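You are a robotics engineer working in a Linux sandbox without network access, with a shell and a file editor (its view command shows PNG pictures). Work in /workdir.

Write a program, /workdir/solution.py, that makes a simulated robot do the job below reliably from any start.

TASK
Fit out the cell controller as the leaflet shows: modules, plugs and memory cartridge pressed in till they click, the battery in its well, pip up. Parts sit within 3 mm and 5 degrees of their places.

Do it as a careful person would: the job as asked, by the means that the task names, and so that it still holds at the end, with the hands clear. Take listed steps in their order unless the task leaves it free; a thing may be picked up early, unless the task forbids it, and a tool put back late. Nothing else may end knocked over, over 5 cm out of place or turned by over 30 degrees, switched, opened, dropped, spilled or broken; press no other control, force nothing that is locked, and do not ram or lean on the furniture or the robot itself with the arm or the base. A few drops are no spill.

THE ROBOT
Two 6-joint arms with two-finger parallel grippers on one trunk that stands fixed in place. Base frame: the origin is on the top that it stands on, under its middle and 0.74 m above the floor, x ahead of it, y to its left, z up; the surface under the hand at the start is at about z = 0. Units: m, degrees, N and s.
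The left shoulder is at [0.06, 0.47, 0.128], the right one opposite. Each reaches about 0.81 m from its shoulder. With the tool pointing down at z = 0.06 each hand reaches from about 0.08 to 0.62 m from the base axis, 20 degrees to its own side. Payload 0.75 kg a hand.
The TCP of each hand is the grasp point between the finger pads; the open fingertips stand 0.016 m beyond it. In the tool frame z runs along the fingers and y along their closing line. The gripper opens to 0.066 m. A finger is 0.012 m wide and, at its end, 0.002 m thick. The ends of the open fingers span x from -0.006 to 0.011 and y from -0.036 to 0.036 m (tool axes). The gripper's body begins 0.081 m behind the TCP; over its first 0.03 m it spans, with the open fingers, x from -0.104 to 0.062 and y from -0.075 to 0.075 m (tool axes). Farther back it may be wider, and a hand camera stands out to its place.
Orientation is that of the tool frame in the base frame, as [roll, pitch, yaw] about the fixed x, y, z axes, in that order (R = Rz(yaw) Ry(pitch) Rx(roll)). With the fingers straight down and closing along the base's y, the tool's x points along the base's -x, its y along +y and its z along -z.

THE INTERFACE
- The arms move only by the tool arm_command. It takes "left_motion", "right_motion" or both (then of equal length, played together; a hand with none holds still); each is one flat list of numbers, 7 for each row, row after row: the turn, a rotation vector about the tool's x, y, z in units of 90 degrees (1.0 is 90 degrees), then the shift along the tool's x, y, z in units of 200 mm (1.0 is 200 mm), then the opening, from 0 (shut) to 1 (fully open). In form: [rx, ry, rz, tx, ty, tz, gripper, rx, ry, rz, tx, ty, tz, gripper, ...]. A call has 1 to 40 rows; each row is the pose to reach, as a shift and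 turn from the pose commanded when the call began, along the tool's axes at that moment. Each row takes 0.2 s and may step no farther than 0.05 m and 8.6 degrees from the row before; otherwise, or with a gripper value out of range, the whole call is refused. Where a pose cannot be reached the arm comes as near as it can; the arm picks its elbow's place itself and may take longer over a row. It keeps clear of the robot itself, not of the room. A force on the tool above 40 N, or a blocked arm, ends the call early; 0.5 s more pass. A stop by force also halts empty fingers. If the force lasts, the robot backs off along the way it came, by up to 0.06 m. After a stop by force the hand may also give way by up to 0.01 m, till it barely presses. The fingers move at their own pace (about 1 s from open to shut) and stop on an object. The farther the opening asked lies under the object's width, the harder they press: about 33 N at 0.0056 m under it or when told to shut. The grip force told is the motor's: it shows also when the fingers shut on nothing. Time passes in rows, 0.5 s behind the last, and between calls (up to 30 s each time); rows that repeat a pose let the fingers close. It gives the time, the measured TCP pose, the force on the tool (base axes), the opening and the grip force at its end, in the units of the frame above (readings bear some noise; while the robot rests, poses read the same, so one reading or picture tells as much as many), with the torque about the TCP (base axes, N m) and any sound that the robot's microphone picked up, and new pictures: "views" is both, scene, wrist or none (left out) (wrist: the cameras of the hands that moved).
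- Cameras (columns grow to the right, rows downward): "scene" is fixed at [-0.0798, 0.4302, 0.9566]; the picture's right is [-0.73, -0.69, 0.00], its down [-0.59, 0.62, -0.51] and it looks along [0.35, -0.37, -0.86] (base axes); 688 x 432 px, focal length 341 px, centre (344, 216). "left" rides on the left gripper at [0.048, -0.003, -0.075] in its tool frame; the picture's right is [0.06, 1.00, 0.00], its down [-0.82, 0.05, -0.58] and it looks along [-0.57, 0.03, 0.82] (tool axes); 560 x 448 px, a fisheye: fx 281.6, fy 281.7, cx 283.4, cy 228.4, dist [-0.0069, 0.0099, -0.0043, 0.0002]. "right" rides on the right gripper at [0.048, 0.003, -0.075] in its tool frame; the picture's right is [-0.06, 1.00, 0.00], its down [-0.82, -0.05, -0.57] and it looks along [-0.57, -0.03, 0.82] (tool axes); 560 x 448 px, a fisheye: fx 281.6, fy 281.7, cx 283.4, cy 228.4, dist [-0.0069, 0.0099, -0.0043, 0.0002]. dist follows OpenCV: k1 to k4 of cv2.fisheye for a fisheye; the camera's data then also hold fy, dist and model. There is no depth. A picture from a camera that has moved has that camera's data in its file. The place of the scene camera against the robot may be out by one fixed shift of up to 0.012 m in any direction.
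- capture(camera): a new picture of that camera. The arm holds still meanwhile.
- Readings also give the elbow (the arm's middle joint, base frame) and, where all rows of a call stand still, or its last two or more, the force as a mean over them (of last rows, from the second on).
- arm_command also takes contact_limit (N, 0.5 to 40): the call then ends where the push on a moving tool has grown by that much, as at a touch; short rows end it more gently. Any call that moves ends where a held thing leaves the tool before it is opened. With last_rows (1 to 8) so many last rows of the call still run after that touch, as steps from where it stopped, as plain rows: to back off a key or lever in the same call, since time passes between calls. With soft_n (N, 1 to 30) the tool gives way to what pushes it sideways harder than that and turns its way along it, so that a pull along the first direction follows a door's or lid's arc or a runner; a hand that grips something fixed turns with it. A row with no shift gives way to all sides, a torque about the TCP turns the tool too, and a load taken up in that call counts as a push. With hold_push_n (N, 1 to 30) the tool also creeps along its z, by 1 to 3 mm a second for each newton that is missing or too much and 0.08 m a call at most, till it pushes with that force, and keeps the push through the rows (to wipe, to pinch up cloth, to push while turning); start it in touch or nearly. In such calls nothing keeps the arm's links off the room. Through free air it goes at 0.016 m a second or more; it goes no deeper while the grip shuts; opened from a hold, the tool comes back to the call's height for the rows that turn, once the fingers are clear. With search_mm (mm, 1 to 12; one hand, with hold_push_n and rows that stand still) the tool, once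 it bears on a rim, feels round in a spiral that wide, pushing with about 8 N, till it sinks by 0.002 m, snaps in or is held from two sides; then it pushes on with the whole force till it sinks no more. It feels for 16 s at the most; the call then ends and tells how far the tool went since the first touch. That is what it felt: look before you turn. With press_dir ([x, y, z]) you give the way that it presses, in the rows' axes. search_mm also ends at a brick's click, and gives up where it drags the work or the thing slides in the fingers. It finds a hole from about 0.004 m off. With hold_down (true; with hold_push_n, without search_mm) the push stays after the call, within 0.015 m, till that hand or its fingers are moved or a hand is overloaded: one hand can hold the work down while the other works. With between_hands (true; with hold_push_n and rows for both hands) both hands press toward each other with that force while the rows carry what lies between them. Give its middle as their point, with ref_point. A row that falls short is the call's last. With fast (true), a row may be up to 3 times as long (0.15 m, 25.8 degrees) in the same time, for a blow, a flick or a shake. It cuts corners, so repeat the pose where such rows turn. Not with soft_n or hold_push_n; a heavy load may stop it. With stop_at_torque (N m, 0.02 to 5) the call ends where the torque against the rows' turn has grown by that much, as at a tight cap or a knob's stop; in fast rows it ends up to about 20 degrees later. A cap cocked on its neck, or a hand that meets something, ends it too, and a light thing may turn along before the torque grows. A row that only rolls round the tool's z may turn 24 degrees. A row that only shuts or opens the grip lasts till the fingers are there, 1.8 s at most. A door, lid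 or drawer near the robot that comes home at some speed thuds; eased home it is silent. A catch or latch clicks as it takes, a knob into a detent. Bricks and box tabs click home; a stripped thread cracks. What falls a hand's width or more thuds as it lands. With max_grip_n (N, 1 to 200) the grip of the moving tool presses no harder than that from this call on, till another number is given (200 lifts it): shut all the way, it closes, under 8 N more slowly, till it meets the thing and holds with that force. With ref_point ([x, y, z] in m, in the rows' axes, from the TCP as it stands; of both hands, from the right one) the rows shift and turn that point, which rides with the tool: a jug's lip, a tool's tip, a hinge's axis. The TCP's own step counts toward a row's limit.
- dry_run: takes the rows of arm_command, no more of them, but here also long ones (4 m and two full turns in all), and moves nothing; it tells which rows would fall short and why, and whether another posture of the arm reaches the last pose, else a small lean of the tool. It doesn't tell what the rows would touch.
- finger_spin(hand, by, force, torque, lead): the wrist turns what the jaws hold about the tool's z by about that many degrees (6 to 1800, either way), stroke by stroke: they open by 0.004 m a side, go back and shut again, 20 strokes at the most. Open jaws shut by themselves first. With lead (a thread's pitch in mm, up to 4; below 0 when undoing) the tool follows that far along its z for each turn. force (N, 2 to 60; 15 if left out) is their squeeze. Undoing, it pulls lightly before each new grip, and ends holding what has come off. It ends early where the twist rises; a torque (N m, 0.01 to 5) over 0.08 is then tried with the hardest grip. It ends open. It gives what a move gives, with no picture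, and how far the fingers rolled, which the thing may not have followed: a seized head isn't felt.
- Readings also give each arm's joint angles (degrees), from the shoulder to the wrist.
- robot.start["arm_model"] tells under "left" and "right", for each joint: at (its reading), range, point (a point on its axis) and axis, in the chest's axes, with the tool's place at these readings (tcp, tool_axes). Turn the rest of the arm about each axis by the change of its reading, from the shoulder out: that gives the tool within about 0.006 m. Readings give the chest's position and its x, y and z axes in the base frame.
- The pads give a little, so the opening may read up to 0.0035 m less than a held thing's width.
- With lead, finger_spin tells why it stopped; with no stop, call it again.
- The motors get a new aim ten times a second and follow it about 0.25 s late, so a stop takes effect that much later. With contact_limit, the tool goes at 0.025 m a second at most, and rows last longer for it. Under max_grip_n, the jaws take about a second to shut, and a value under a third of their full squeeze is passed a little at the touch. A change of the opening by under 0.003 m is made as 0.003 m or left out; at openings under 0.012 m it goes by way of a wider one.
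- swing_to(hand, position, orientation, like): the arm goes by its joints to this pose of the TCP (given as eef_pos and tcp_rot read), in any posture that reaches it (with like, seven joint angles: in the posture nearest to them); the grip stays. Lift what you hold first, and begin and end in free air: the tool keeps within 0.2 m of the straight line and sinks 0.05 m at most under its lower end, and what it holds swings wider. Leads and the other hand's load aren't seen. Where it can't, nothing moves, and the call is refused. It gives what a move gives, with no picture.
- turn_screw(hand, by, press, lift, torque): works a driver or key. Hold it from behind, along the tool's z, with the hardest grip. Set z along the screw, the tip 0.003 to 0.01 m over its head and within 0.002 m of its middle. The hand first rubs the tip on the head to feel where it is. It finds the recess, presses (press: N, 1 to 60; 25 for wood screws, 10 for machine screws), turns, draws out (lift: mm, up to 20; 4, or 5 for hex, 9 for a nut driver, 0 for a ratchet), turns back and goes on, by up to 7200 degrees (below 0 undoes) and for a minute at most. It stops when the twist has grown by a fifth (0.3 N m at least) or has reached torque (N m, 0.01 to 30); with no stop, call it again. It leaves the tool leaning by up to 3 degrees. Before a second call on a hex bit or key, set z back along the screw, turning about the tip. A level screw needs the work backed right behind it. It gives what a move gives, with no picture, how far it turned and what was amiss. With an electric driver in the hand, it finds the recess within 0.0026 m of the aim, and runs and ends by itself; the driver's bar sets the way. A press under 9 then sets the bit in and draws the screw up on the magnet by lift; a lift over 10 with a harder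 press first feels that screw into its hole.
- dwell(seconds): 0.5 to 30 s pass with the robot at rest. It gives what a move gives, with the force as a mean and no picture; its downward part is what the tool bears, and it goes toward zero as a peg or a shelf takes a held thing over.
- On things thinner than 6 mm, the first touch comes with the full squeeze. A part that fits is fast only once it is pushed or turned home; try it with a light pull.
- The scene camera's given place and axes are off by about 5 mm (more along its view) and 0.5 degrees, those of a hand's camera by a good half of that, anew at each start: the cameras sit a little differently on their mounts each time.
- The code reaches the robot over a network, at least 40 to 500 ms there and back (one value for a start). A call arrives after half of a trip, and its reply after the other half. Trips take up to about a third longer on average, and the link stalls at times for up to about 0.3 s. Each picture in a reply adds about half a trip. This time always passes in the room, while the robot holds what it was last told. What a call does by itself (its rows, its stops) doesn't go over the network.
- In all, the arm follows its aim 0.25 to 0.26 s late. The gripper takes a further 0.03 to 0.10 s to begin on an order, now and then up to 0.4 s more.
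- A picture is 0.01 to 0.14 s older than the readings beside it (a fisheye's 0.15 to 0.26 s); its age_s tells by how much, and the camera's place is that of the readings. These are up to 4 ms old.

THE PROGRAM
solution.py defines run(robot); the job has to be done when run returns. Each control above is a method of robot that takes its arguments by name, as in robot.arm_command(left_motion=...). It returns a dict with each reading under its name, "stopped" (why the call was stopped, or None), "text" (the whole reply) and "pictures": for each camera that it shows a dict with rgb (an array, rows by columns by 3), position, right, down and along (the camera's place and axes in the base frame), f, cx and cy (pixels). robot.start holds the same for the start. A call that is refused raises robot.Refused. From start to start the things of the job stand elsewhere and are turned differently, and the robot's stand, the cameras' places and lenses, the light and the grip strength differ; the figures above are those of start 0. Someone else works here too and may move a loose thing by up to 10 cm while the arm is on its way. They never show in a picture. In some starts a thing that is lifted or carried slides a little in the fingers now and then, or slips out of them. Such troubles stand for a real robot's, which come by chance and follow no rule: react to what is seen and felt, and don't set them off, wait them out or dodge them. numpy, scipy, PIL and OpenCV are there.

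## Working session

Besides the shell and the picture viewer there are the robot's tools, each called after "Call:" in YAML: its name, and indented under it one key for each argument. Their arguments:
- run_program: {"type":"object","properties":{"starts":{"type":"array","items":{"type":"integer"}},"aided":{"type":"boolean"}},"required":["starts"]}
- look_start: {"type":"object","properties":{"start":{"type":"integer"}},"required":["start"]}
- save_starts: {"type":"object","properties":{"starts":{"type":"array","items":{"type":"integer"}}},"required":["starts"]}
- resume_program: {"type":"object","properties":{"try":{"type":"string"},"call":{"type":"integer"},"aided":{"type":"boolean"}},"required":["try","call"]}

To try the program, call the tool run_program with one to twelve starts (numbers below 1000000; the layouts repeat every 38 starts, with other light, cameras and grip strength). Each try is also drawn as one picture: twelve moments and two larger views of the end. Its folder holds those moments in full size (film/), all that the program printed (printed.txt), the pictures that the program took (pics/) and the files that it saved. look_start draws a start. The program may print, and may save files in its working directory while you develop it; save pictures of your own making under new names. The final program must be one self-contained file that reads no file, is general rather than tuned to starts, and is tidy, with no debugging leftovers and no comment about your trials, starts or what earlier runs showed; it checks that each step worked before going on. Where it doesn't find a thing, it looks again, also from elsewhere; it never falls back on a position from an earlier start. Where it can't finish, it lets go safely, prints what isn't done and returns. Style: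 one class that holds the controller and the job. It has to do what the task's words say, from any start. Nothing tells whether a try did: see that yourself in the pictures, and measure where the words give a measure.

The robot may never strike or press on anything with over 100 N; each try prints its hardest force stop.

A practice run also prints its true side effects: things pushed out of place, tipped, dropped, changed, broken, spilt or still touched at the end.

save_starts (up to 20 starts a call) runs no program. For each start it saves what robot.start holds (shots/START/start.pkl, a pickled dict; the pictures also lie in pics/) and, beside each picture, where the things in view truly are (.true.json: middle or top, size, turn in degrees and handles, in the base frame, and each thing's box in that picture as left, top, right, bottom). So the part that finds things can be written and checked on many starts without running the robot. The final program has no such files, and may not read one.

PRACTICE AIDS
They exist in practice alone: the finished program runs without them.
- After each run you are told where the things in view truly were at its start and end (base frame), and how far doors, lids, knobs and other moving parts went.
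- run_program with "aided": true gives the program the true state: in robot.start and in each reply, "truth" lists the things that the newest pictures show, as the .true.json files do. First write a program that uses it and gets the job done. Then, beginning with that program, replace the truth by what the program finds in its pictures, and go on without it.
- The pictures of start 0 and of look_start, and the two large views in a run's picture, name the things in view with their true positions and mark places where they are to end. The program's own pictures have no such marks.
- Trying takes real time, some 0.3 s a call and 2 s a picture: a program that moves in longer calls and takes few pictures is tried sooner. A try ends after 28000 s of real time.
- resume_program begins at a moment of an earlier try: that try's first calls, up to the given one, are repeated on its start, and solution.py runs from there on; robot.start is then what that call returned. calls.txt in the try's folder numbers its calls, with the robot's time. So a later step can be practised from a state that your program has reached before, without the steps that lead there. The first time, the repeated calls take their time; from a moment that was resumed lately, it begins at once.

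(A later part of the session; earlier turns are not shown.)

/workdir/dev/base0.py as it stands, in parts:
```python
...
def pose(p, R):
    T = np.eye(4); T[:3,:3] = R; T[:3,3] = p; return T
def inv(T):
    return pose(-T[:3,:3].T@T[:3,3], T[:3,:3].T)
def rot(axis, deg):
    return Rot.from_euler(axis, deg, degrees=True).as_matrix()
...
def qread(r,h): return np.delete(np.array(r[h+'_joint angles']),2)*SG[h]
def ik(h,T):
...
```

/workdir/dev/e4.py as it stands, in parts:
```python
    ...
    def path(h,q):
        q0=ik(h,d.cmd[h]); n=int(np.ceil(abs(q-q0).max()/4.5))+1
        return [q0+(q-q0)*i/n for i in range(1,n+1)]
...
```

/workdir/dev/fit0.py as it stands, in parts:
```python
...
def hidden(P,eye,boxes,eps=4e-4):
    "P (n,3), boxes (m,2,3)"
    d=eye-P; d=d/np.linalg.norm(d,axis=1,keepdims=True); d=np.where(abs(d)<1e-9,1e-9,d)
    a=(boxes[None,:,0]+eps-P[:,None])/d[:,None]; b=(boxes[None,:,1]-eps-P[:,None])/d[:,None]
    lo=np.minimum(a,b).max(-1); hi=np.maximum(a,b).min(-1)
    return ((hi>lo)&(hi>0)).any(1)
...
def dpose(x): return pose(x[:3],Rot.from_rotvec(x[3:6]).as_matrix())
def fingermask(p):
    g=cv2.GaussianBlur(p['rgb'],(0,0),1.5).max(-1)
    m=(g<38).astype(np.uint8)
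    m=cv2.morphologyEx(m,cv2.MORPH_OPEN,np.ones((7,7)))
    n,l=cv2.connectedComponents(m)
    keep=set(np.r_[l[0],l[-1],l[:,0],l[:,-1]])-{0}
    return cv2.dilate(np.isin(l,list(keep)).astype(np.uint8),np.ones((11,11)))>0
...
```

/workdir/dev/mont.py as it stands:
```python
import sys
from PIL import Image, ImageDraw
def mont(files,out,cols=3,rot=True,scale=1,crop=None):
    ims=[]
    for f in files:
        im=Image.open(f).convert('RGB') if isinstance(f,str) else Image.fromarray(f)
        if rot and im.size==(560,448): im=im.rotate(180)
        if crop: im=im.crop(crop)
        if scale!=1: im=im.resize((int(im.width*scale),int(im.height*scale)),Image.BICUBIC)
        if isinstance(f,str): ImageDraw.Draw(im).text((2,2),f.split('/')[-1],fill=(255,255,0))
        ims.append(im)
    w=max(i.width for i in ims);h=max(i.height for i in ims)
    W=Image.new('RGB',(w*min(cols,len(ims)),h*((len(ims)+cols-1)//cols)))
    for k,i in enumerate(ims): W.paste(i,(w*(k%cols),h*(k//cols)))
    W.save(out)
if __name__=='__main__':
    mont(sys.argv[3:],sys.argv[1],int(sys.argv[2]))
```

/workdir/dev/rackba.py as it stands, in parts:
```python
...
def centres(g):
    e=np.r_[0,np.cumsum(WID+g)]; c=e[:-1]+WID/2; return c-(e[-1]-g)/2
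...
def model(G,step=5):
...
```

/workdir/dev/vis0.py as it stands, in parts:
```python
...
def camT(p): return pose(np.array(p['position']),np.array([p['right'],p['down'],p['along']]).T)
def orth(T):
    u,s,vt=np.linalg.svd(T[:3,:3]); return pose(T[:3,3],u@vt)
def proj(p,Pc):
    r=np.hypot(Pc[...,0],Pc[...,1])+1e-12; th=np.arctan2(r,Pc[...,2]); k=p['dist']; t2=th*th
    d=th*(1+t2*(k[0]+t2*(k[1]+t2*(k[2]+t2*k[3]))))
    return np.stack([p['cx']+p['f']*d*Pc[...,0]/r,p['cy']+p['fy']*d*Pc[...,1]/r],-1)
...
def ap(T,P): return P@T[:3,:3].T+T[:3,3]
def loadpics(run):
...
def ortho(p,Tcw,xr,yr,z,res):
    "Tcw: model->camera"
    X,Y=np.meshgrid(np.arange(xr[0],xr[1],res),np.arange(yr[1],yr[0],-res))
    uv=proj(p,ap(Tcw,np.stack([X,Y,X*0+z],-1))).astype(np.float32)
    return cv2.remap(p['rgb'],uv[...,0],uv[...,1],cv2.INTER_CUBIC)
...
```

View /workdir/tmp/m.png

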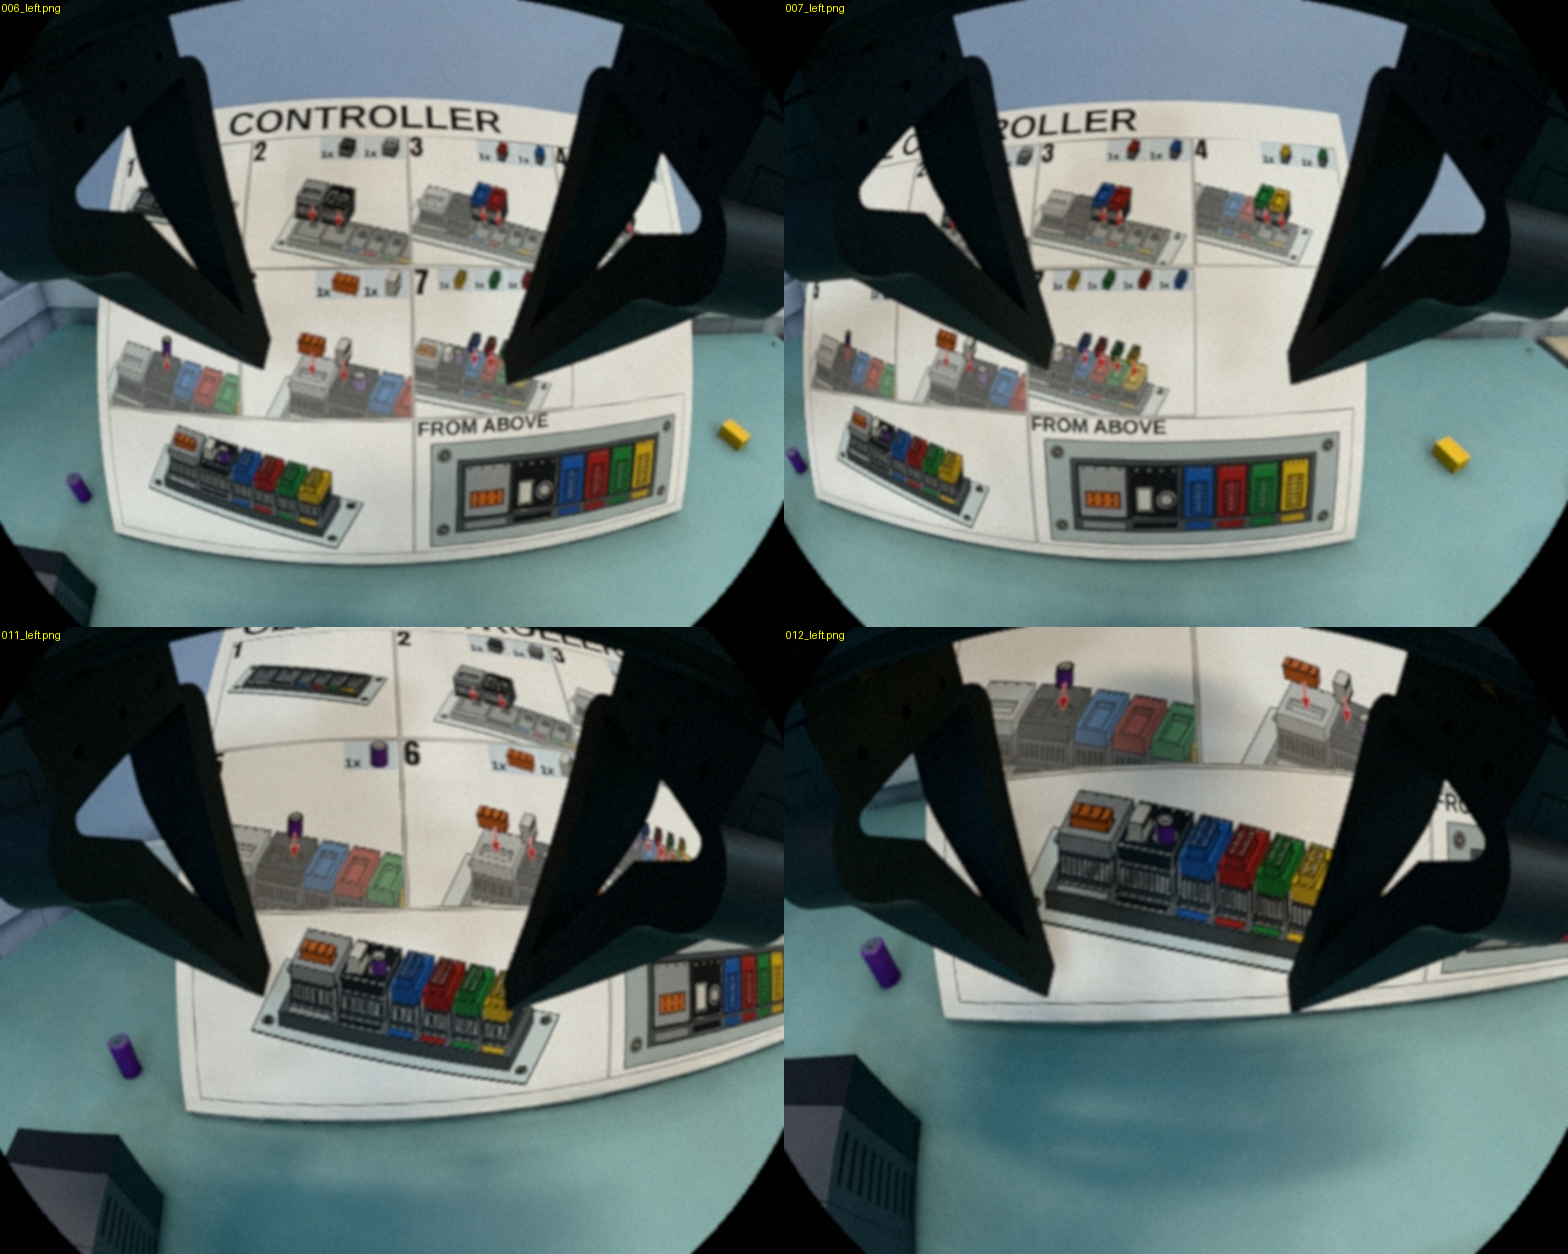

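View /workdir/tmp/m1.png

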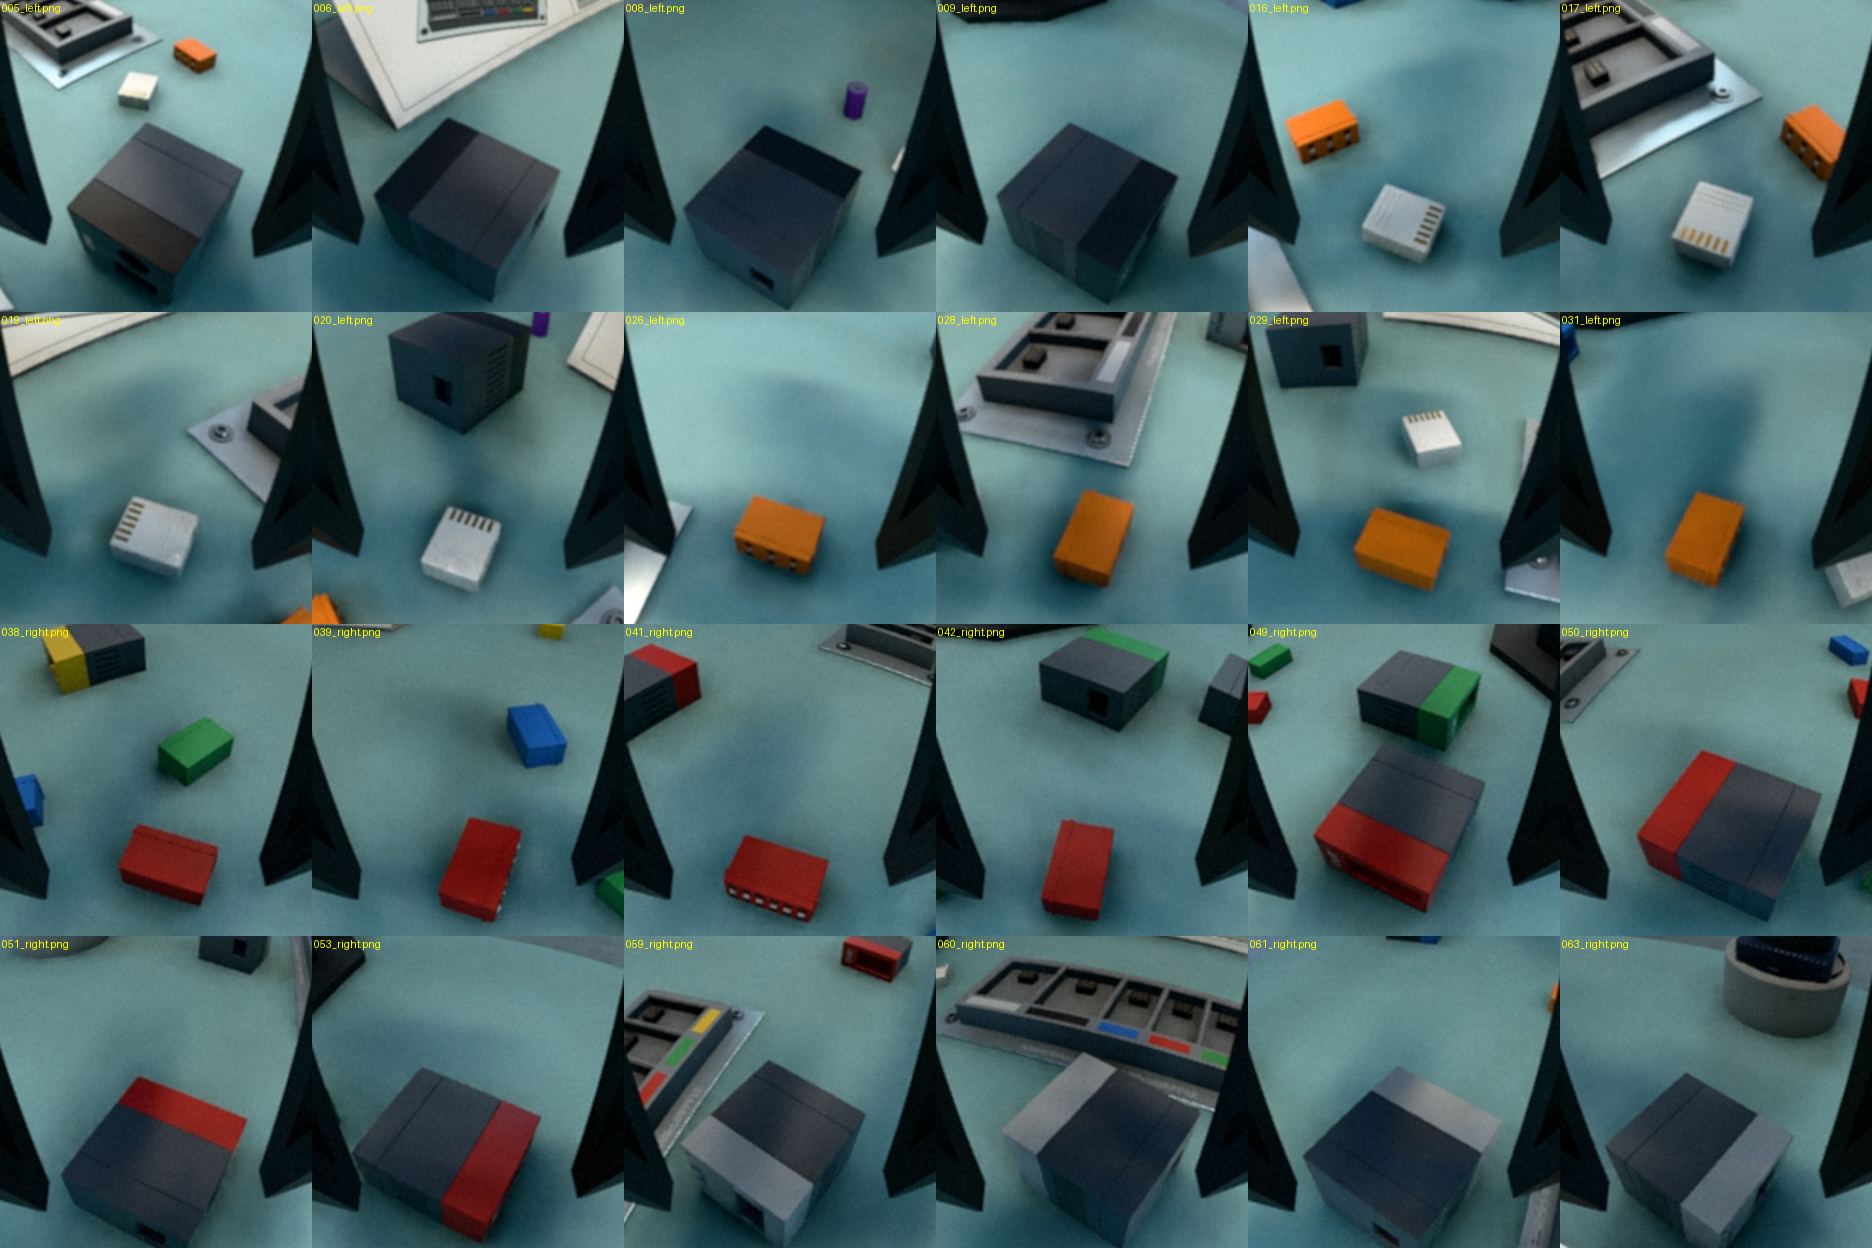

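```bash
cd /workdir; python3 - <<'E'
import sys; sys.path.insert(0,'dev')
from mont import mont
import glob
L=[]
for s in (0,1,2,3,4,8):
    f=sorted(glob.glob(f'runs/007_start{s}/pics/0*_left.png'))[1:]
    g=sorted(glob.glob(f'runs/007_start{s}/pics/0*_right.png'))[1:]
    print(s,len(f),len(g))
    L+=[f[3],g[5]]
mont(L,'tmp/m.png',4,scale=.85)
E
```

```text
0 19 28
1 19 28
2 16 28
3 20 28
4 19 28
8 20 28
```

View /workdir/tmp/m.png

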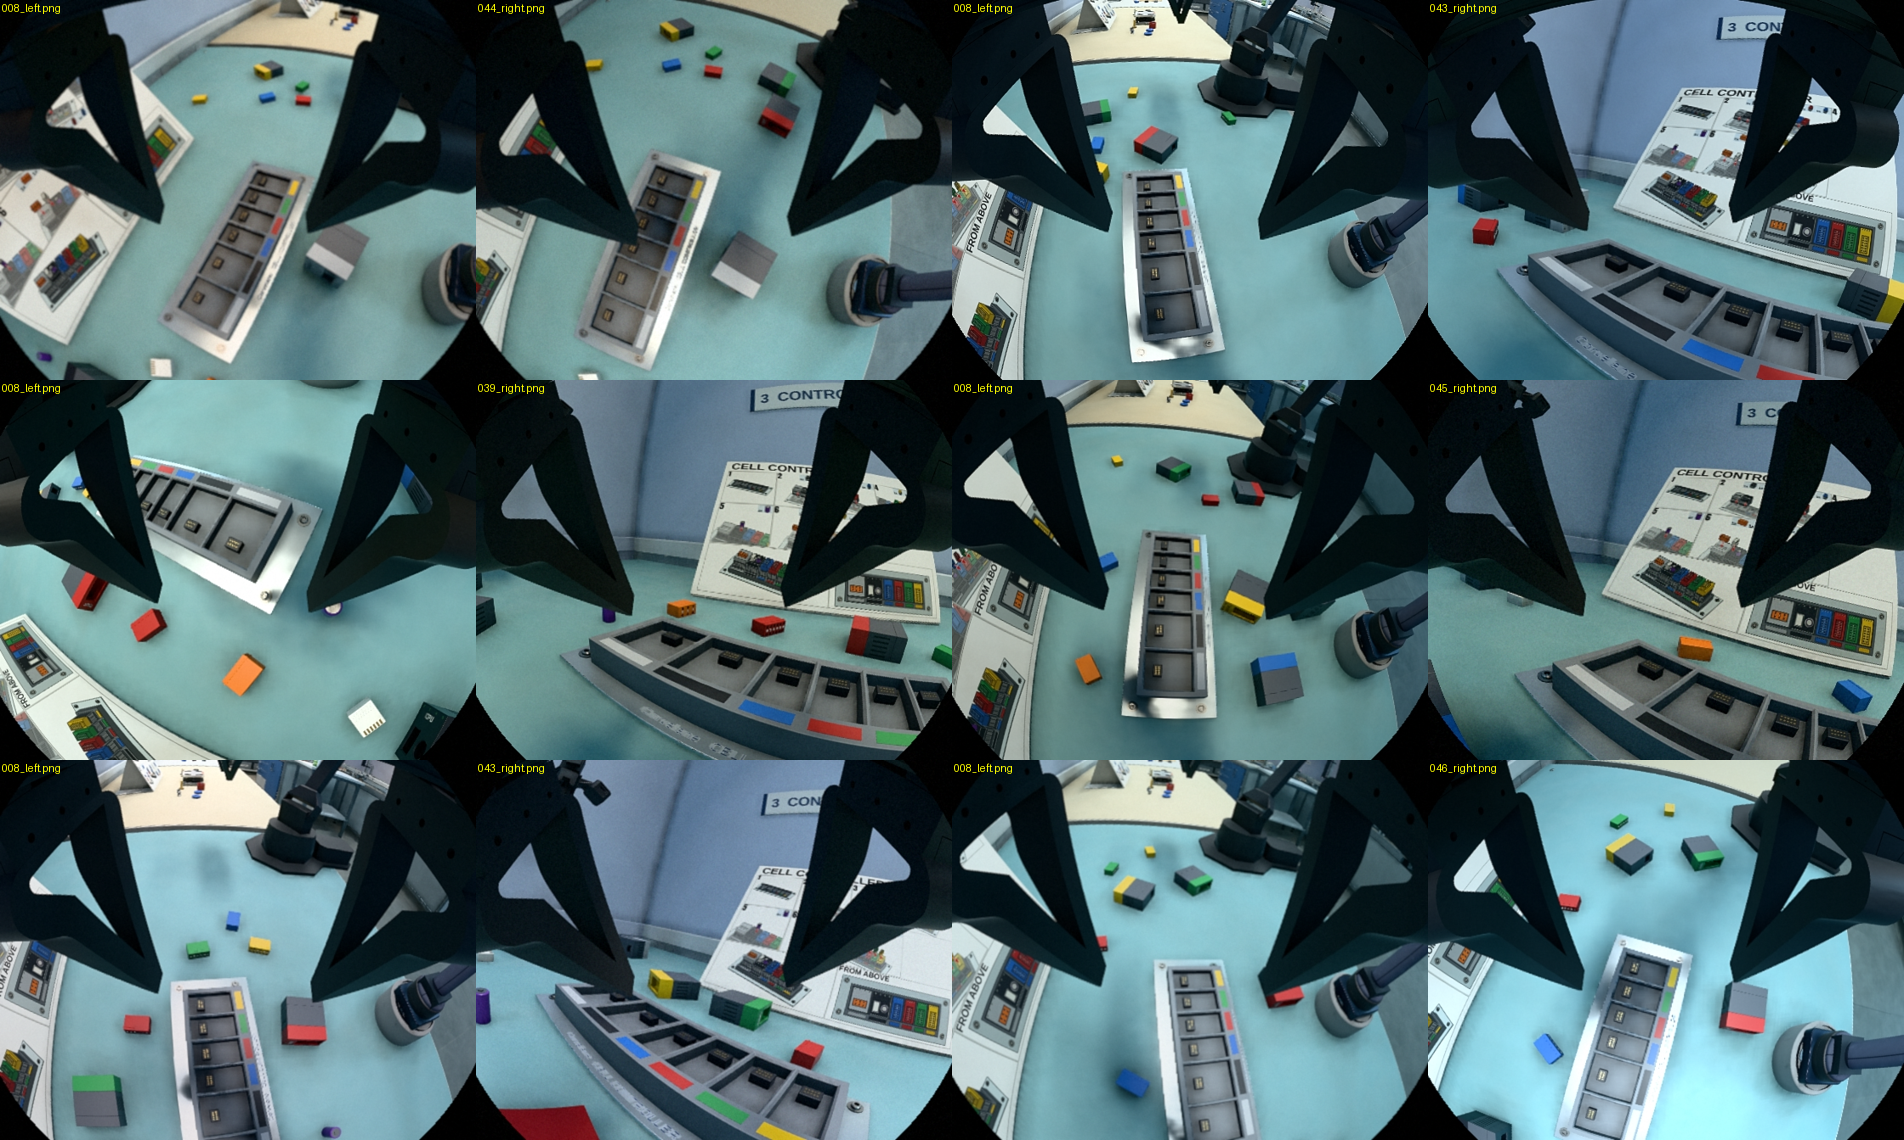

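```bash
cd /workdir; cat > dev/fit1.py <<'E'
from fit0 import *
import rackba
RNG=np.random.default_rng(0)
def prep(p):
    p['mask']=fingermask(p); p['log']=np.log(cv2.GaussianBlur(p['rgb'].astype(np.float32),(0,0),0.7)+12)
def unit(v): return v/(np.linalg.norm(v,axis=-1,keepdims=True)+1e-12)
HUE={'blue':(-1,0,1),'red':(1,-.5,-.5),'green':(-.6,1,-.4),'yellow':(.6,.4,-1),'light':(1,1,1),'dark':(-1,-1,-1),'any':(0,0,0),'offteal':(1,-.5,-.5)}
def ring(x0,x1,y0,y1,z,hue,step,tag):
    out=[]
    c=np.array([(x0,y0,z),(x1,y0,z),(x1,y1,z),(x0,y1,z)],float)
    for a,b in zip(c,np.roll(c,-1,0)):
        L=np.linalg.norm(b-a); d=(b-a)/L; n=max(1,int((L-2)/step))
        for t in (np.arange(n)-(n-1)/2)*step:
            out.append(np.r_[((a+b)/2+t*d)/1000,d,np.cross((0,0,1),d),unit(np.array(HUE[hue],float)),tag])
    return out
G=pickle.load(open('tmp/rackba.pkl','rb'))[0]
def rackmodel(G):
    E=[]; c=rackba.centres(G['g'])
    for x,w,hue in zip(c,rackba.WID,('light','dark','blue','red','green','yellow')):
        E+=ring(x-w/2+G['lm'],x+w/2-G['lm'],G['ly0'],G['ly1'],G['zt'],hue,4,0)
        h=w/2+G['cl'];k=26+G['cl']
        E+=ring(x-h,x+h,-k,k,G['zc'],'any',8,1)
        E+=ring(x-h,x+h,-k,k,G['zf'],'any',8,2)
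        E+=ring(x-G['cx'],x+G['cx'],G['cy0'],G['cy1'],G['cz'],'any',4,3)
    E+=ring(-G['px'],G['px'],G['py0'],G['py1'],G['zp'],'offteal',8,4)
    E+=ring(-G['bx'],G['bx'],G['by0'],G['by1'],G['zt'],'any',8,5)
    return np.array(E),rackba.model(G)[2]
def peaks(p,uv,n,W,R,K=4):
    s=np.arange(-R-1.5,R+1.51,0.5); tan=np.stack([n[:,1],-n[:,0]],1); prof=0
    for t in (-1.5,0,1.5):
        q=(uv[:,None]+s[None,:,None]*n[:,None]+t*tan[:,None]).astype(np.float32)
        prof=prof+cv2.remap(p['log'],q[...,0],q[...,1],cv2.INTER_CUBIC)/3
    g=prof[:,2:]-prof[:,:-2]; s=s[1:-1]
    g=np.where(W.any(1)[:,None],(g*W[:,None]).sum(-1),np.linalg.norm(g,axis=-1))
    a,b,c=g[:,:-2],g[:,1:-1],g[:,2:]
    off=s[1:-1]+0.25*(a-c)/np.minimum(a-2*b+c,-1e-9)
    st=np.where((b>=a)&(b>c)&(b>0),b,0)
    k=np.argsort(-st,1)[:,:K]; st=np.take_along_axis(st,k,1)
    q=st**2/(st**2+0.03**2)*(0.5+0.5*st/(st[:,:1]+1e-9))
    return np.take_along_axis(off,k,1),q
def sample(p,T,E,B):
    P=E[:,:3]; uv=proj(p,ap(T,P))
    ok=(uv[:,0]>6)&(uv[:,0]<554)&(uv[:,1]>6)&(uv[:,1]<442)
    ok[ok]&=~p['mask'][uv[ok,1].astype(int),uv[ok,0].astype(int)]
    ok[ok]&=~hidden(P[ok],inv(T)[:3,3],B,1e-4)
    E=E[ok];uv=uv[ok];P=P[ok]
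    t=unit(proj(p,ap(T,P+E[:,3:6]*1e-4))-uv); n=np.stack([-t[:,1],t[:,0]],1)
    n*=np.sign(((proj(p,ap(T,P+E[:,6:9]*1e-4))-uv)*n).sum(1))[:,None]
    Gp=np.stack([((proj(p,ap(T,P+e*1e-5))-uv)*n).sum(1)/1e-5 for e in np.eye(3)],1)
    return E,uv,n,np.c_[Gp,np.cross(P,Gp)]
def fit(p,T0,E,B,C,M=60,rounds=3):
    "C: prior covariance (model frame twist)"
    Ci=np.linalg.inv(C); L=np.linalg.cholesky(C); x0=np.zeros(6)
    for it in range(rounds):
        T=T0@dpose(x0); e,uv,n,J=sample(p,T,E,B)
        if len(e)<20: return None
        R=float(np.clip(2.5*np.sqrt(((J@L)**2).sum(1)).mean(),3,14)) if it==0 else 3
        s,q=peaks(p,uv,n,e[:,9:12],np.ceil(R))
        X=np.r_[np.zeros((1,6)),RNG.normal(size=(M-1,6))@L.T] if it==0 else np.zeros((1,6))
        JJ=(J[:,:,None]*J[:,None]).reshape(-1,36)
        for sg in ((3,3,2,2,2,1.4,1.4,1,1) if it==0 else (1,1,.7,.7)):
            d=s[None]-(X@J.T)[...,None]; w=q*np.exp(-.5*(d/sg)**2); w1=w.sum(-1); k=0.25/sg**2/(w1+.15)
            H=((w1*k)@JJ).reshape(-1,6,6)+Ci
            X=X+1.3*np.linalg.solve(H,((((w*d).sum(-1)*k)@J)-(X+x0)@Ci)[...,None])[...,0]
        sc=w.max(-1).sum(1)*.5-.5*np.einsum('mi,ij,mj->m',X+x0,Ci,X+x0); b=sc.argmax(); x0=x0+X[b]
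    return T0@dpose(x0),H[b]-Ci,w[b].max(-1).mean(),e,w[b].max(-1)
def find_labels(p,T,W,rng=0.06):
    res=0.002
    im=ortho(p,inv(T)@W,(-.02-rng,.12+rng),(-.05-rng,-.02+rng),0.018,res).astype(np.float32)+4
    r,g,b=np.moveaxis(im/im.sum(-1,keepdims=True),-1,0)
    maps=[b-g,r-g,g-np.maximum(r,b),np.minimum(r,g)-b]
    maps=[cv2.blur(np.clip(m,0,.15),(7,3)) for m in maps]
    best=(0,)
    for yaw in range(-14,15,2):
        for sc in (.9,.95,1,1.05,1.1):
            u=np.array([np.cos(np.radians(yaw)),-np.sin(np.radians(yaw))])*sc*0.031/res
            tot=1
            for k,m in enumerate(maps):
                d=u*(k-1.5)
                tot=tot*(cv2.warpAffine(m,np.array([[1,0,-d[0]],[0,1,-d[1]]]),m.shape[::-1])+0.003)
            _,v,_,loc=cv2.minMaxLoc(tot)
            if v>best[0]: best=(v,yaw,sc,loc)
    v,yaw,sc,loc=best
    c=ap(W,np.array([-.02-rng+loc[0]*res,-.02+rng-loc[1]*res,0.018])); c=T[:3,3]+(c-T[:3,3])/sc
    R=W[:3,:3]@rot('z',yaw)
    return inv(T)@pose(c-R@np.array([0.049,-0.035,0.018]),R),v**.25
def adj(T):
    R,t=T[:3,:3],T[:3,3]; S=np.array([[0,-t[2],t[1]],[t[2],0,-t[0]],[-t[1],t[0],0]])
    return np.block([[R,S@R],[np.zeros((3,3)),R]])
E
cat > dev/cal1.py <<'E'
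import sys; sys.path.insert(0,'dev')
from fit1 import *
import time
E,B=rackmodel(G)
out={}
for s in (0,1,2,3,4,8):
    P=loadpics(f'runs/007_start{s}')[2:]
    res=[]
    for h in ('left','right'):
        ps=[p for p in P if p['hand']==h]
        W=pose([0.26,0,0],rot('z',-90))
        c=[(orth(camT(p))@f[0],f[1]) for p in ps for f in [find_labels(p,orth(camT(p)),W,0.12)]]
        c=[x[0] for x in sorted(c,key=lambda x:-x[1])[:10]]
        W=pose(np.median([x[:3,3] for x in c],0),rot('z',np.median([Rot.from_matrix(x[:3,:3]).as_euler('ZYX',degrees=True)[0] for x in c])))
        sc=[]
        for p in ps:
            prep(p); t=time.time()
            T,v=find_labels(p,orth(camT(p)),W,0.03)
            A=adj(pose([.049,-.035,.018],np.eye(3)))
            C=A@np.diag(np.r_[[.002]*2,.005,np.radians([2,2,1.5])]**2)@A.T
            f=fit(p,T,E,B,C)
            if f is None: continue
            f=fit(p,f[0],E,B,C*.5) or f
            Wr=orth(camT(p))@f[0]
            res.append(dict(hand=h,T=f[0],H=f[1],score=f[2],n=len(f[3]),cam=orth(camT(p)),reply={k:v for k,v in p['reply'].items() if k not in('pictures',)},i=p['i']))
            sc.append(round(float(f[2]),2))
            if s==0: print(h,round(v,3),len(f[3]),'%.2f'%f[2],(Wr[:3,3]*1000).round(1),Rot.from_matrix(Wr[:3,:3]).as_euler('ZYX',degrees=True).round(2),qread(p['reply'],h).round(0),'%.2f'%(time.time()-t))
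        print(s,h,sc)
    out[s]=res
pickle.dump(out,open('tmp/cal1.pkl','wb'))
E
python3 dev/cal1.py
```

```text
left 0.124 460 0.60 [291.7  27.3   1.7] [-89.35  -0.73  -2.3 ] [-56.  34.  38. -13. 116. -64.] 0.11
left 0.151 386 0.56 [293.1  32.7  -1.3] [-88.69  -0.66  -1.18] [-74.  17.  79.   4.  84. -82.] 0.09
left 0.152 483 0.62 [287.5  22.3   3.6] [-89.58  -0.93  -1.49] [-56.  27.  55.  -8. 102.  44.] 0.11
left 0.152 457 0.57 [290.1  25.4   0.3] [-88.79  -0.5   -2.55] [-69.  12.  78.   8.  88.  -4.] 0.12
left 0.011 386 0.12 [329.6 107.9  17.9] [-91.12  -0.45   1.02] [-75.   3.  96.   8.  81. -53.] 0.10
left 0.15 430 0.59 [290.3  20.4   8.9] [-89.4   -0.63  -1.56] [-46.  21.  67. -17.  88.  54.] 0.10
left 0.15 444 0.56 [290.9  29.8   1.1] [-88.79  -0.51  -1.74] [-79. -25. 118.  19.  55. -67.] 0.10
left 0.151 462 0.61 [291.9  24.1   3.8] [-88.52  -0.66  -2.14] [-57.  12.  83. -14.  78. -10.] 0.10
left 0.149 438 0.58 [289.2  25.6   1.5] [-88.92  -0.55  -2.54] [-72.   3.  89.  11.  73.  -7.] 0.10
left 0.152 369 0.50 [290.1  22.2  10.5] [-88.46  -1.26  -1.86] [-39.  30.  73. -39.  90. 104.] 0.09
left 0.149 487 0.61 [287.4  26.    1.1] [-89.13  -0.55  -1.81] [-64.  27.  58.   8.  93.  69.] 0.09
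left 0.15 482 0.58 [287.1  26.1   1.1] [-89.6    0.09  -2.47] [-66.  27.  53.  20. 111.  70.] 0.09
left 0.145 395 0.48 [301.8  27.7  14.5] [-88.21  -1.27  -2.86] [-20. -34. 148. -50.  50. 106.] 0.08
left 0.147 395 0.52 [300.4  20.4  15. ] [-88.6   -1.56  -2.21] [-20.  -2. 112. -52.  70.  78.] 0.08
left 0.1 444 0.45 [278.8   9.7 -23.2] [-88.84  -1.88  -5.55] [-53.  16.  70. -14.  97.  78.] 0.14
left 0.146 456 0.60 [290.2  25.7   8.7] [-89.3   -0.31  -2.09] [-51.   2.  83.   9. 107.  46.] 0.13
left 0.152 327 0.61 [290.5  25.1  -1. ] [-89.12  -0.91  -2.13] [-72.  28.  61.  14.  84.  -4.] 0.08
left 0.148 405 0.39 [281.7  23.1 -13.4] [-88.63  -0.43  -3.38] [-65.  28.  78.   4.  70.  88.] 0.09
left 0.142 372 0.53 [297.5  20.5  14.2] [-88.01  -1.71  -1.87] [-20.   6. 107. -51.  79. 121.] 0.09
0 left [0.6, 0.56, 0.62, 0.57, 0.12, 0.59, 0.56, 0.61, 0.58, 0.5, 0.61, 0.58, 0.48, 0.52, 0.45, 0.6, 0.61, 0.39, 0.53]
right 0.021 289 0.41 [282.9  34.6 -28.4] [-94.94   3.25  -2.44] [ 51.  25.  72.  28.  68. -38.] 0.07
right 0.152 447 0.65 [300.8  17.   -3.9] [-93.48  -2.95   0.12] [ 50.  29.  44.  19. 101. -82.] 0.10
right 0.153 436 0.57 [317.2  18.1  -4.9] [-94.15  -0.86   0.6 ] [ 52. -13. 100.  -9.  82. -46.] 0.09
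right 0.152 411 0.45 [305.5  32.7 -24.1] [-92.77   2.06  -3.31] [ 66.  -4. 110.   2.  50. -48.] 0.09
right 0.153 416 0.61 [303.8  10.3  -2.3] [-93.49  -2.73   0.61] [67. 17. 85.  6. 85. 22.] 0.10
right 0.152 439 0.69 [294.1  18.3  -0.4] [-93.6   -2.05  -0.54] [ 65.  30.  52.  12.  94. 140.] 0.09
right 0.14 432 0.68 [290.9  13.7  -1.9] [-92.58  -4.16  -1.03] [ 52.  33.  50.  30. 103.  82.] 0.08
right 0.152 375 0.56 [309.5   5.5  -7. ] [-93.51  -2.46   0.73] [69. -2. 97.  7. 85.  7.] 0.08
right 0.153 409 0.49 [312.1  21.8 -13.2] [-93.68  -0.65   2.74] [69. -6. 98. -8. 74. 23.] 0.08
right 0.057 370 0.47 [289.   35.9 -20.6] [-93.67   1.91  -2.01] [ 51.  13.  88.  24.  57. -44.] 0.09
right 0.015 436 0.23 [322.7  85.8 -34.6] [-75.59  -0.58   0.04] [67. 27. 73. -0. 59. -0.] 0.09
right 0.148 414 0.65 [304.7  21.    1.8] [-93.57  -0.92   1.7 ] [ 70.  31.  76. -21.  76.  -6.] 0.08
right 0.151 380 0.54 [294.7  20.9 -17.4] [-91.9   -1.27  -2.  ] [ 54. -28. 130.  34.  44. -67.] 0.07
right 0.153 420 0.61 [302.8  13.6   0.9] [-93.78  -1.88   0.86] [74. 25. 75. -5. 81.  4.] 0.07
right 0.152 399 0.52 [300.5  22.8 -10.3] [-92.16  -1.36  -2.56] [ 35. -12. 138.  35.  43. -68.] 0.09
right 0.153 368 0.62 [299.1  18.2  -1.4] [-93.57  -0.84   0.77] [ 75.  20.  83. -14.  67.  54.] 0.09
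right 0.153 377 0.55 [310.4  16.   -0.3] [-93.25  -0.06   0.79] [ 82.  -6. 122. -26.  50.  23.] 0.10
right 0.032 316 0.29 [289.7  30.5  -8.6] [-101.7     0.64    0.89] [  46.   26.   79.   24.   61. -104.] 0.06
right 0.153 420 0.53 [291.5  24.9 -17.1] [-93.34  -1.2   -3.13] [ 28.   6.  84.  34.  86. -65.] 0.08
right 0.136 319 0.35 [281.   27.1 -15.5] [-96.68  -0.33   3.43] [  50.   56.   26.   27.  102. -142.] 0.06
right 0.153 481 0.51 [290.1  30.5  -8.6] [-94.65   4.55  -3.39] [  61.   17.   72.    4.   58. -162.] 0.08
right 0.153 376 0.44 [286.   66.2 -26.3] [-93.67   0.36  -2.54] [ 24.   8. 116.  39.  64. -82.] 0.07
right 0.152 396 0.60 [294.1  20.5  -7. ] [-92.28  -1.8   -2.14] [ 61.   6. 112.  22.  33. -33.] 0.09
right 0.152 466 0.66 [313.9  24.4   6.7] [-93.6   -0.45   1.36] [ 73.  18.  77. -29.  86. -58.] 0.10
right 0.153 452 0.68 [300.6  11.8   0.7] [-93.88  -2.87   0.55] [ 67.  38.  38.   5. 107.  -9.] 0.10
right 0.152 412 0.55 [307.   20.6  -2.9] [-93.     0.1   -1.32] [ 77. -35. 130. -27.  47.  12.] 0.07
right 0.152 480 0.66 [293.5  19.7  -2.6] [-93.17  -3.21  -1.61] [41. 12. 69. 19. 94. 69.] 0.08
right 0.144 406 0.70 [296.   21.9  -3.3] [-93.27  -2.04  -1.41] [ 59.   5.  94.   8.  66. 115.] 0.08
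0 right [0.41, 0.65, 0.57, 0.45, 0.61, 0.69, 0.68, 0.56, 0.49, 0.47, 0.23, 0.65, 0.54, 0.61, 0.52, 0.62, 0.55, 0.29, 0.53, 0.35, 0.51, 0.44, 0.6, 0.66, 0.68, 0.55, 0.66, 0.7]
1 left [0.46, 0.47, 0.71, 0.49, 0.49, 0.54, 0.74, 0.59, 0.74, 0.72, 0.76, 0.73, 0.61, 0.76, 0.44, 0.46, 0.73, 0.72, 0.49]
1 right [0.18, 0.73, 0.64, 0.5, 0.48, 0.29, 0.77, 0.73, 0.75, 0.48, 0.73, 0.7, 0.73, 0.73, 0.34, 0.7, 0.51, 0.39, 0.72, 0.49, 0.55, 0.7, 0.38, 0.73, 0.64, 0.6, 0.72, 0.79]
2 left [0.44, 0.72, 0.68, 0.72, 0.69, 0.69, 0.7, 0.72, 0.35, 0.41, 0.32, 0.46, 0.7, 0.73, 0.41, 0.25]
2 right [0.46, 0.73, 0.64, 0.77, 0.71, 0.54, 0.77, 0.74, 0.72, 0.55, 0.49, 0.69, 0.48, 0.69, 0.73, 0.2, 0.7, 0.49, 0.36, 0.7, 0.57, 0.61, 0.72, 0.66, 0.41, 0.75, 0.48, 0.51]
3 left [0.43, 0.76, 0.69, 0.46, 0.4, 0.49, 0.69, 0.53, 0.42, 0.45, 0.38, 0.69, 0.69, 0.5, 0.63, 0.72, 0.48, 0.35, 0.51, 0.45]
3 right [0.28, 0.5, 0.63, 0.79, 0.71, 0.34, 0.75, 0.75, 0.53, 0.66, 0.72, 0.43, 0.48, 0.48, 0.5, 0.42, 0.58, 0.54, 0.74, 0.71, 0.39, 0.69, 0.73, 0.31, 0.71, 0.43, 0.25, 0.67]
4 left [0.64, 0.66, 0.66, 0.7, 0.7, 0.63, 0.67, 0.65, 0.71, 0.71, 0.66, 0.68, 0.61, 0.65, 0.7, 0.69, 0.71, 0.65, 0.65]
4 right [0.68, 0.68, 0.6, 0.67, 0.67, 0.68, 0.73, 0.68, 0.69, 0.61, 0.57, 0.61, 0.69, 0.72, 0.72, 0.69, 0.49, 0.65, 0.71, 0.68, 0.48, 0.61, 0.49, 0.69, 0.73, 0.43, 0.51, 0.68]
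8 left [0.62, 0.67, 0.63, 0.65, 0.43, 0.63, 0.62, 0.63, 0.69, 0.71, 0.64, 0.46, 0.67, 0.51, 0.53, 0.67, 0.67, 0.46, 0.38, 0.47]
8 right [0.69, 0.68, 0.59, 0.69, 0.72, 0.73, 0.69, 0.7, 0.62, 0.58, 0.7, 0.44, 0.63, 0.65, 0.74, 0.46, 0.72, 0.67, 0.39, 0.64, 0.66, 0.7, 0.61, 0.65, 0.67, 0.72, 0.66, 0.68]
```

```bash
cd /workdir; cat > dev/cal2.py <<'E'
import sys; sys.path.insert(0,'dev')
from fit1 import *
D=pickle.load(open('tmp/cal1.pkl','rb'))
def meas(r,h): return pose(r[h+'_eef_pos'], Rot.from_euler('xyz', r[h+'_tcp_rot'], degrees=True).as_matrix())
r=D[0][0]; print(r['reply']['left_eef_pos'],r['reply']['left_tcp_rot'],r['reply']['left_joint angles'],r['cam'], r['reply']['chest position'],r['reply']['chest axes'])
for s in D:
  for h in ('left','right'):
    R=[r for r in D[s] if r['hand']==h]
    M=[inv(meas(r['reply'],h))@r['cam'] for r in R]
    print(s,h,np.mean([m[:3,3] for m in M],0)*1000,np.std([m[:3,3] for m in M],0)*1000,Rot.from_matrix([m[:3,:3] for m in M]).as_rotvec(degrees=True).mean(0),Rot.from_matrix([m[:3,:3] for m in M]).as_rotvec(degrees=True).std(0), np.std([ik(h,meas(r['reply'],h))-qread(r['reply'],h) for r in R],0))
E
python3 dev/cal2.py
```

```text
[0.2903, 0.0547, 0.2424] [178.6, -14.2, -176.4] [56.2, 33.9, 0.0, 38.2, 12.9, 115.9, 64.4] [[-0.1147  0.929   0.3519  0.2631]
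 [ 0.9926  0.0929  0.0781  0.0491]
 [ 0.0398  0.3582 -0.9328  0.3273]
 [ 0.      0.      0.      1.    ]] [0.0001, -0.0, 0.1279] [[1.0, 0.0, 0.0], [0.0, 1.0, 0.0], [0.0, 0.0, 1.0]]
0 left [ 48.0465  -2.871  -75.5163] [0.2402 0.5205 0.2522] [-28.0639 -26.4021  83.6365] [0.0597 0.0323 0.0367] [0.0375 0.0341 0.0521 0.0632 0.0653 0.0522]
0 right [ 47.6076   3.2391 -75.5399] [0.4055 0.4839 0.2298] [-26.8765 -28.5539  90.1962] [0.0484 0.0546 0.0353] [0.0291 0.043  0.0741 0.0532 0.0755 0.059 ]
1 left [ 47.9589  -3.3677 -75.6453] [0.5665 0.5    0.3409] [-28.1618 -26.4522  83.5815] [0.0491 0.0621 0.0385] [0.0268 0.0462 0.0545 0.0546 0.044  0.0477]
1 right [ 47.7338   3.2904 -75.5805] [0.6391 0.5834 0.3439] [-26.8384 -28.462   90.1625] [0.0717 0.0727 0.0407] [0.0373 0.0488 0.0738 0.0825 0.0703 0.0765]
2 left [ 47.1858  -3.239  -75.3458] [0.4997 0.6423 0.3895] [-28.0687 -26.4631  83.6493] [0.0445 0.029  0.0359] [0.0349 0.0489 0.0626 0.073  0.0699 0.0679]
2 right [ 48.0247   2.6211 -75.685 ] [0.4794 0.6649 0.3241] [-26.8807 -28.5388  90.2354] [0.0297 0.0473 0.0198] [0.0378 0.0436 0.0603 0.0623 0.0626 0.0727]
3 left [ 47.3597  -2.2987 -75.241 ] [0.5577 0.4294 0.2665] [-28.1326 -26.4588  83.5859] [0.0543 0.0544 0.0313] [0.0268 0.0572 0.0918 0.0534 0.0632 0.058 ]
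3 right [ 47.2989   2.5351 -75.3771] [0.592  0.5353 0.2606] [-26.8434 -28.4943  90.1847] [0.0527 0.0493 0.0327] [0.0393 0.0414 0.064  0.0635 0.0706 0.0534]
4 left [ 47.218   -3.1619 -75.389 ] [0.3304 0.4319 0.2005] [-28.0918 -26.4409  83.5967] [0.0268 0.0427 0.0301] [0.0327 0.0508 0.0991 0.0568 0.0803 0.0578]
4 right [ 47.766    2.6324 -75.5374] [0.4054 0.4379 0.2023] [-26.877  -28.5182  90.1824] [0.0374 0.0421 0.0215] [0.0418 0.038  0.0593 0.0623 0.06   0.0539]
8 left [ 47.771   -2.3703 -75.3699] [0.5428 0.4757 0.2958] [-28.0532 -26.4041  83.6894] [0.0559 0.0517 0.0403] [0.0347 0.048  0.0733 0.0557 0.0723 0.0574]
8 right [ 47.1912   2.8754 -75.2708] [0.4802 0.45   0.2973] [-26.8525 -28.5817  90.214 ] [0.0787 0.0559 0.0368] [0.0412 0.0686 0.1127 0.0679 0.0886 0.0754]
```

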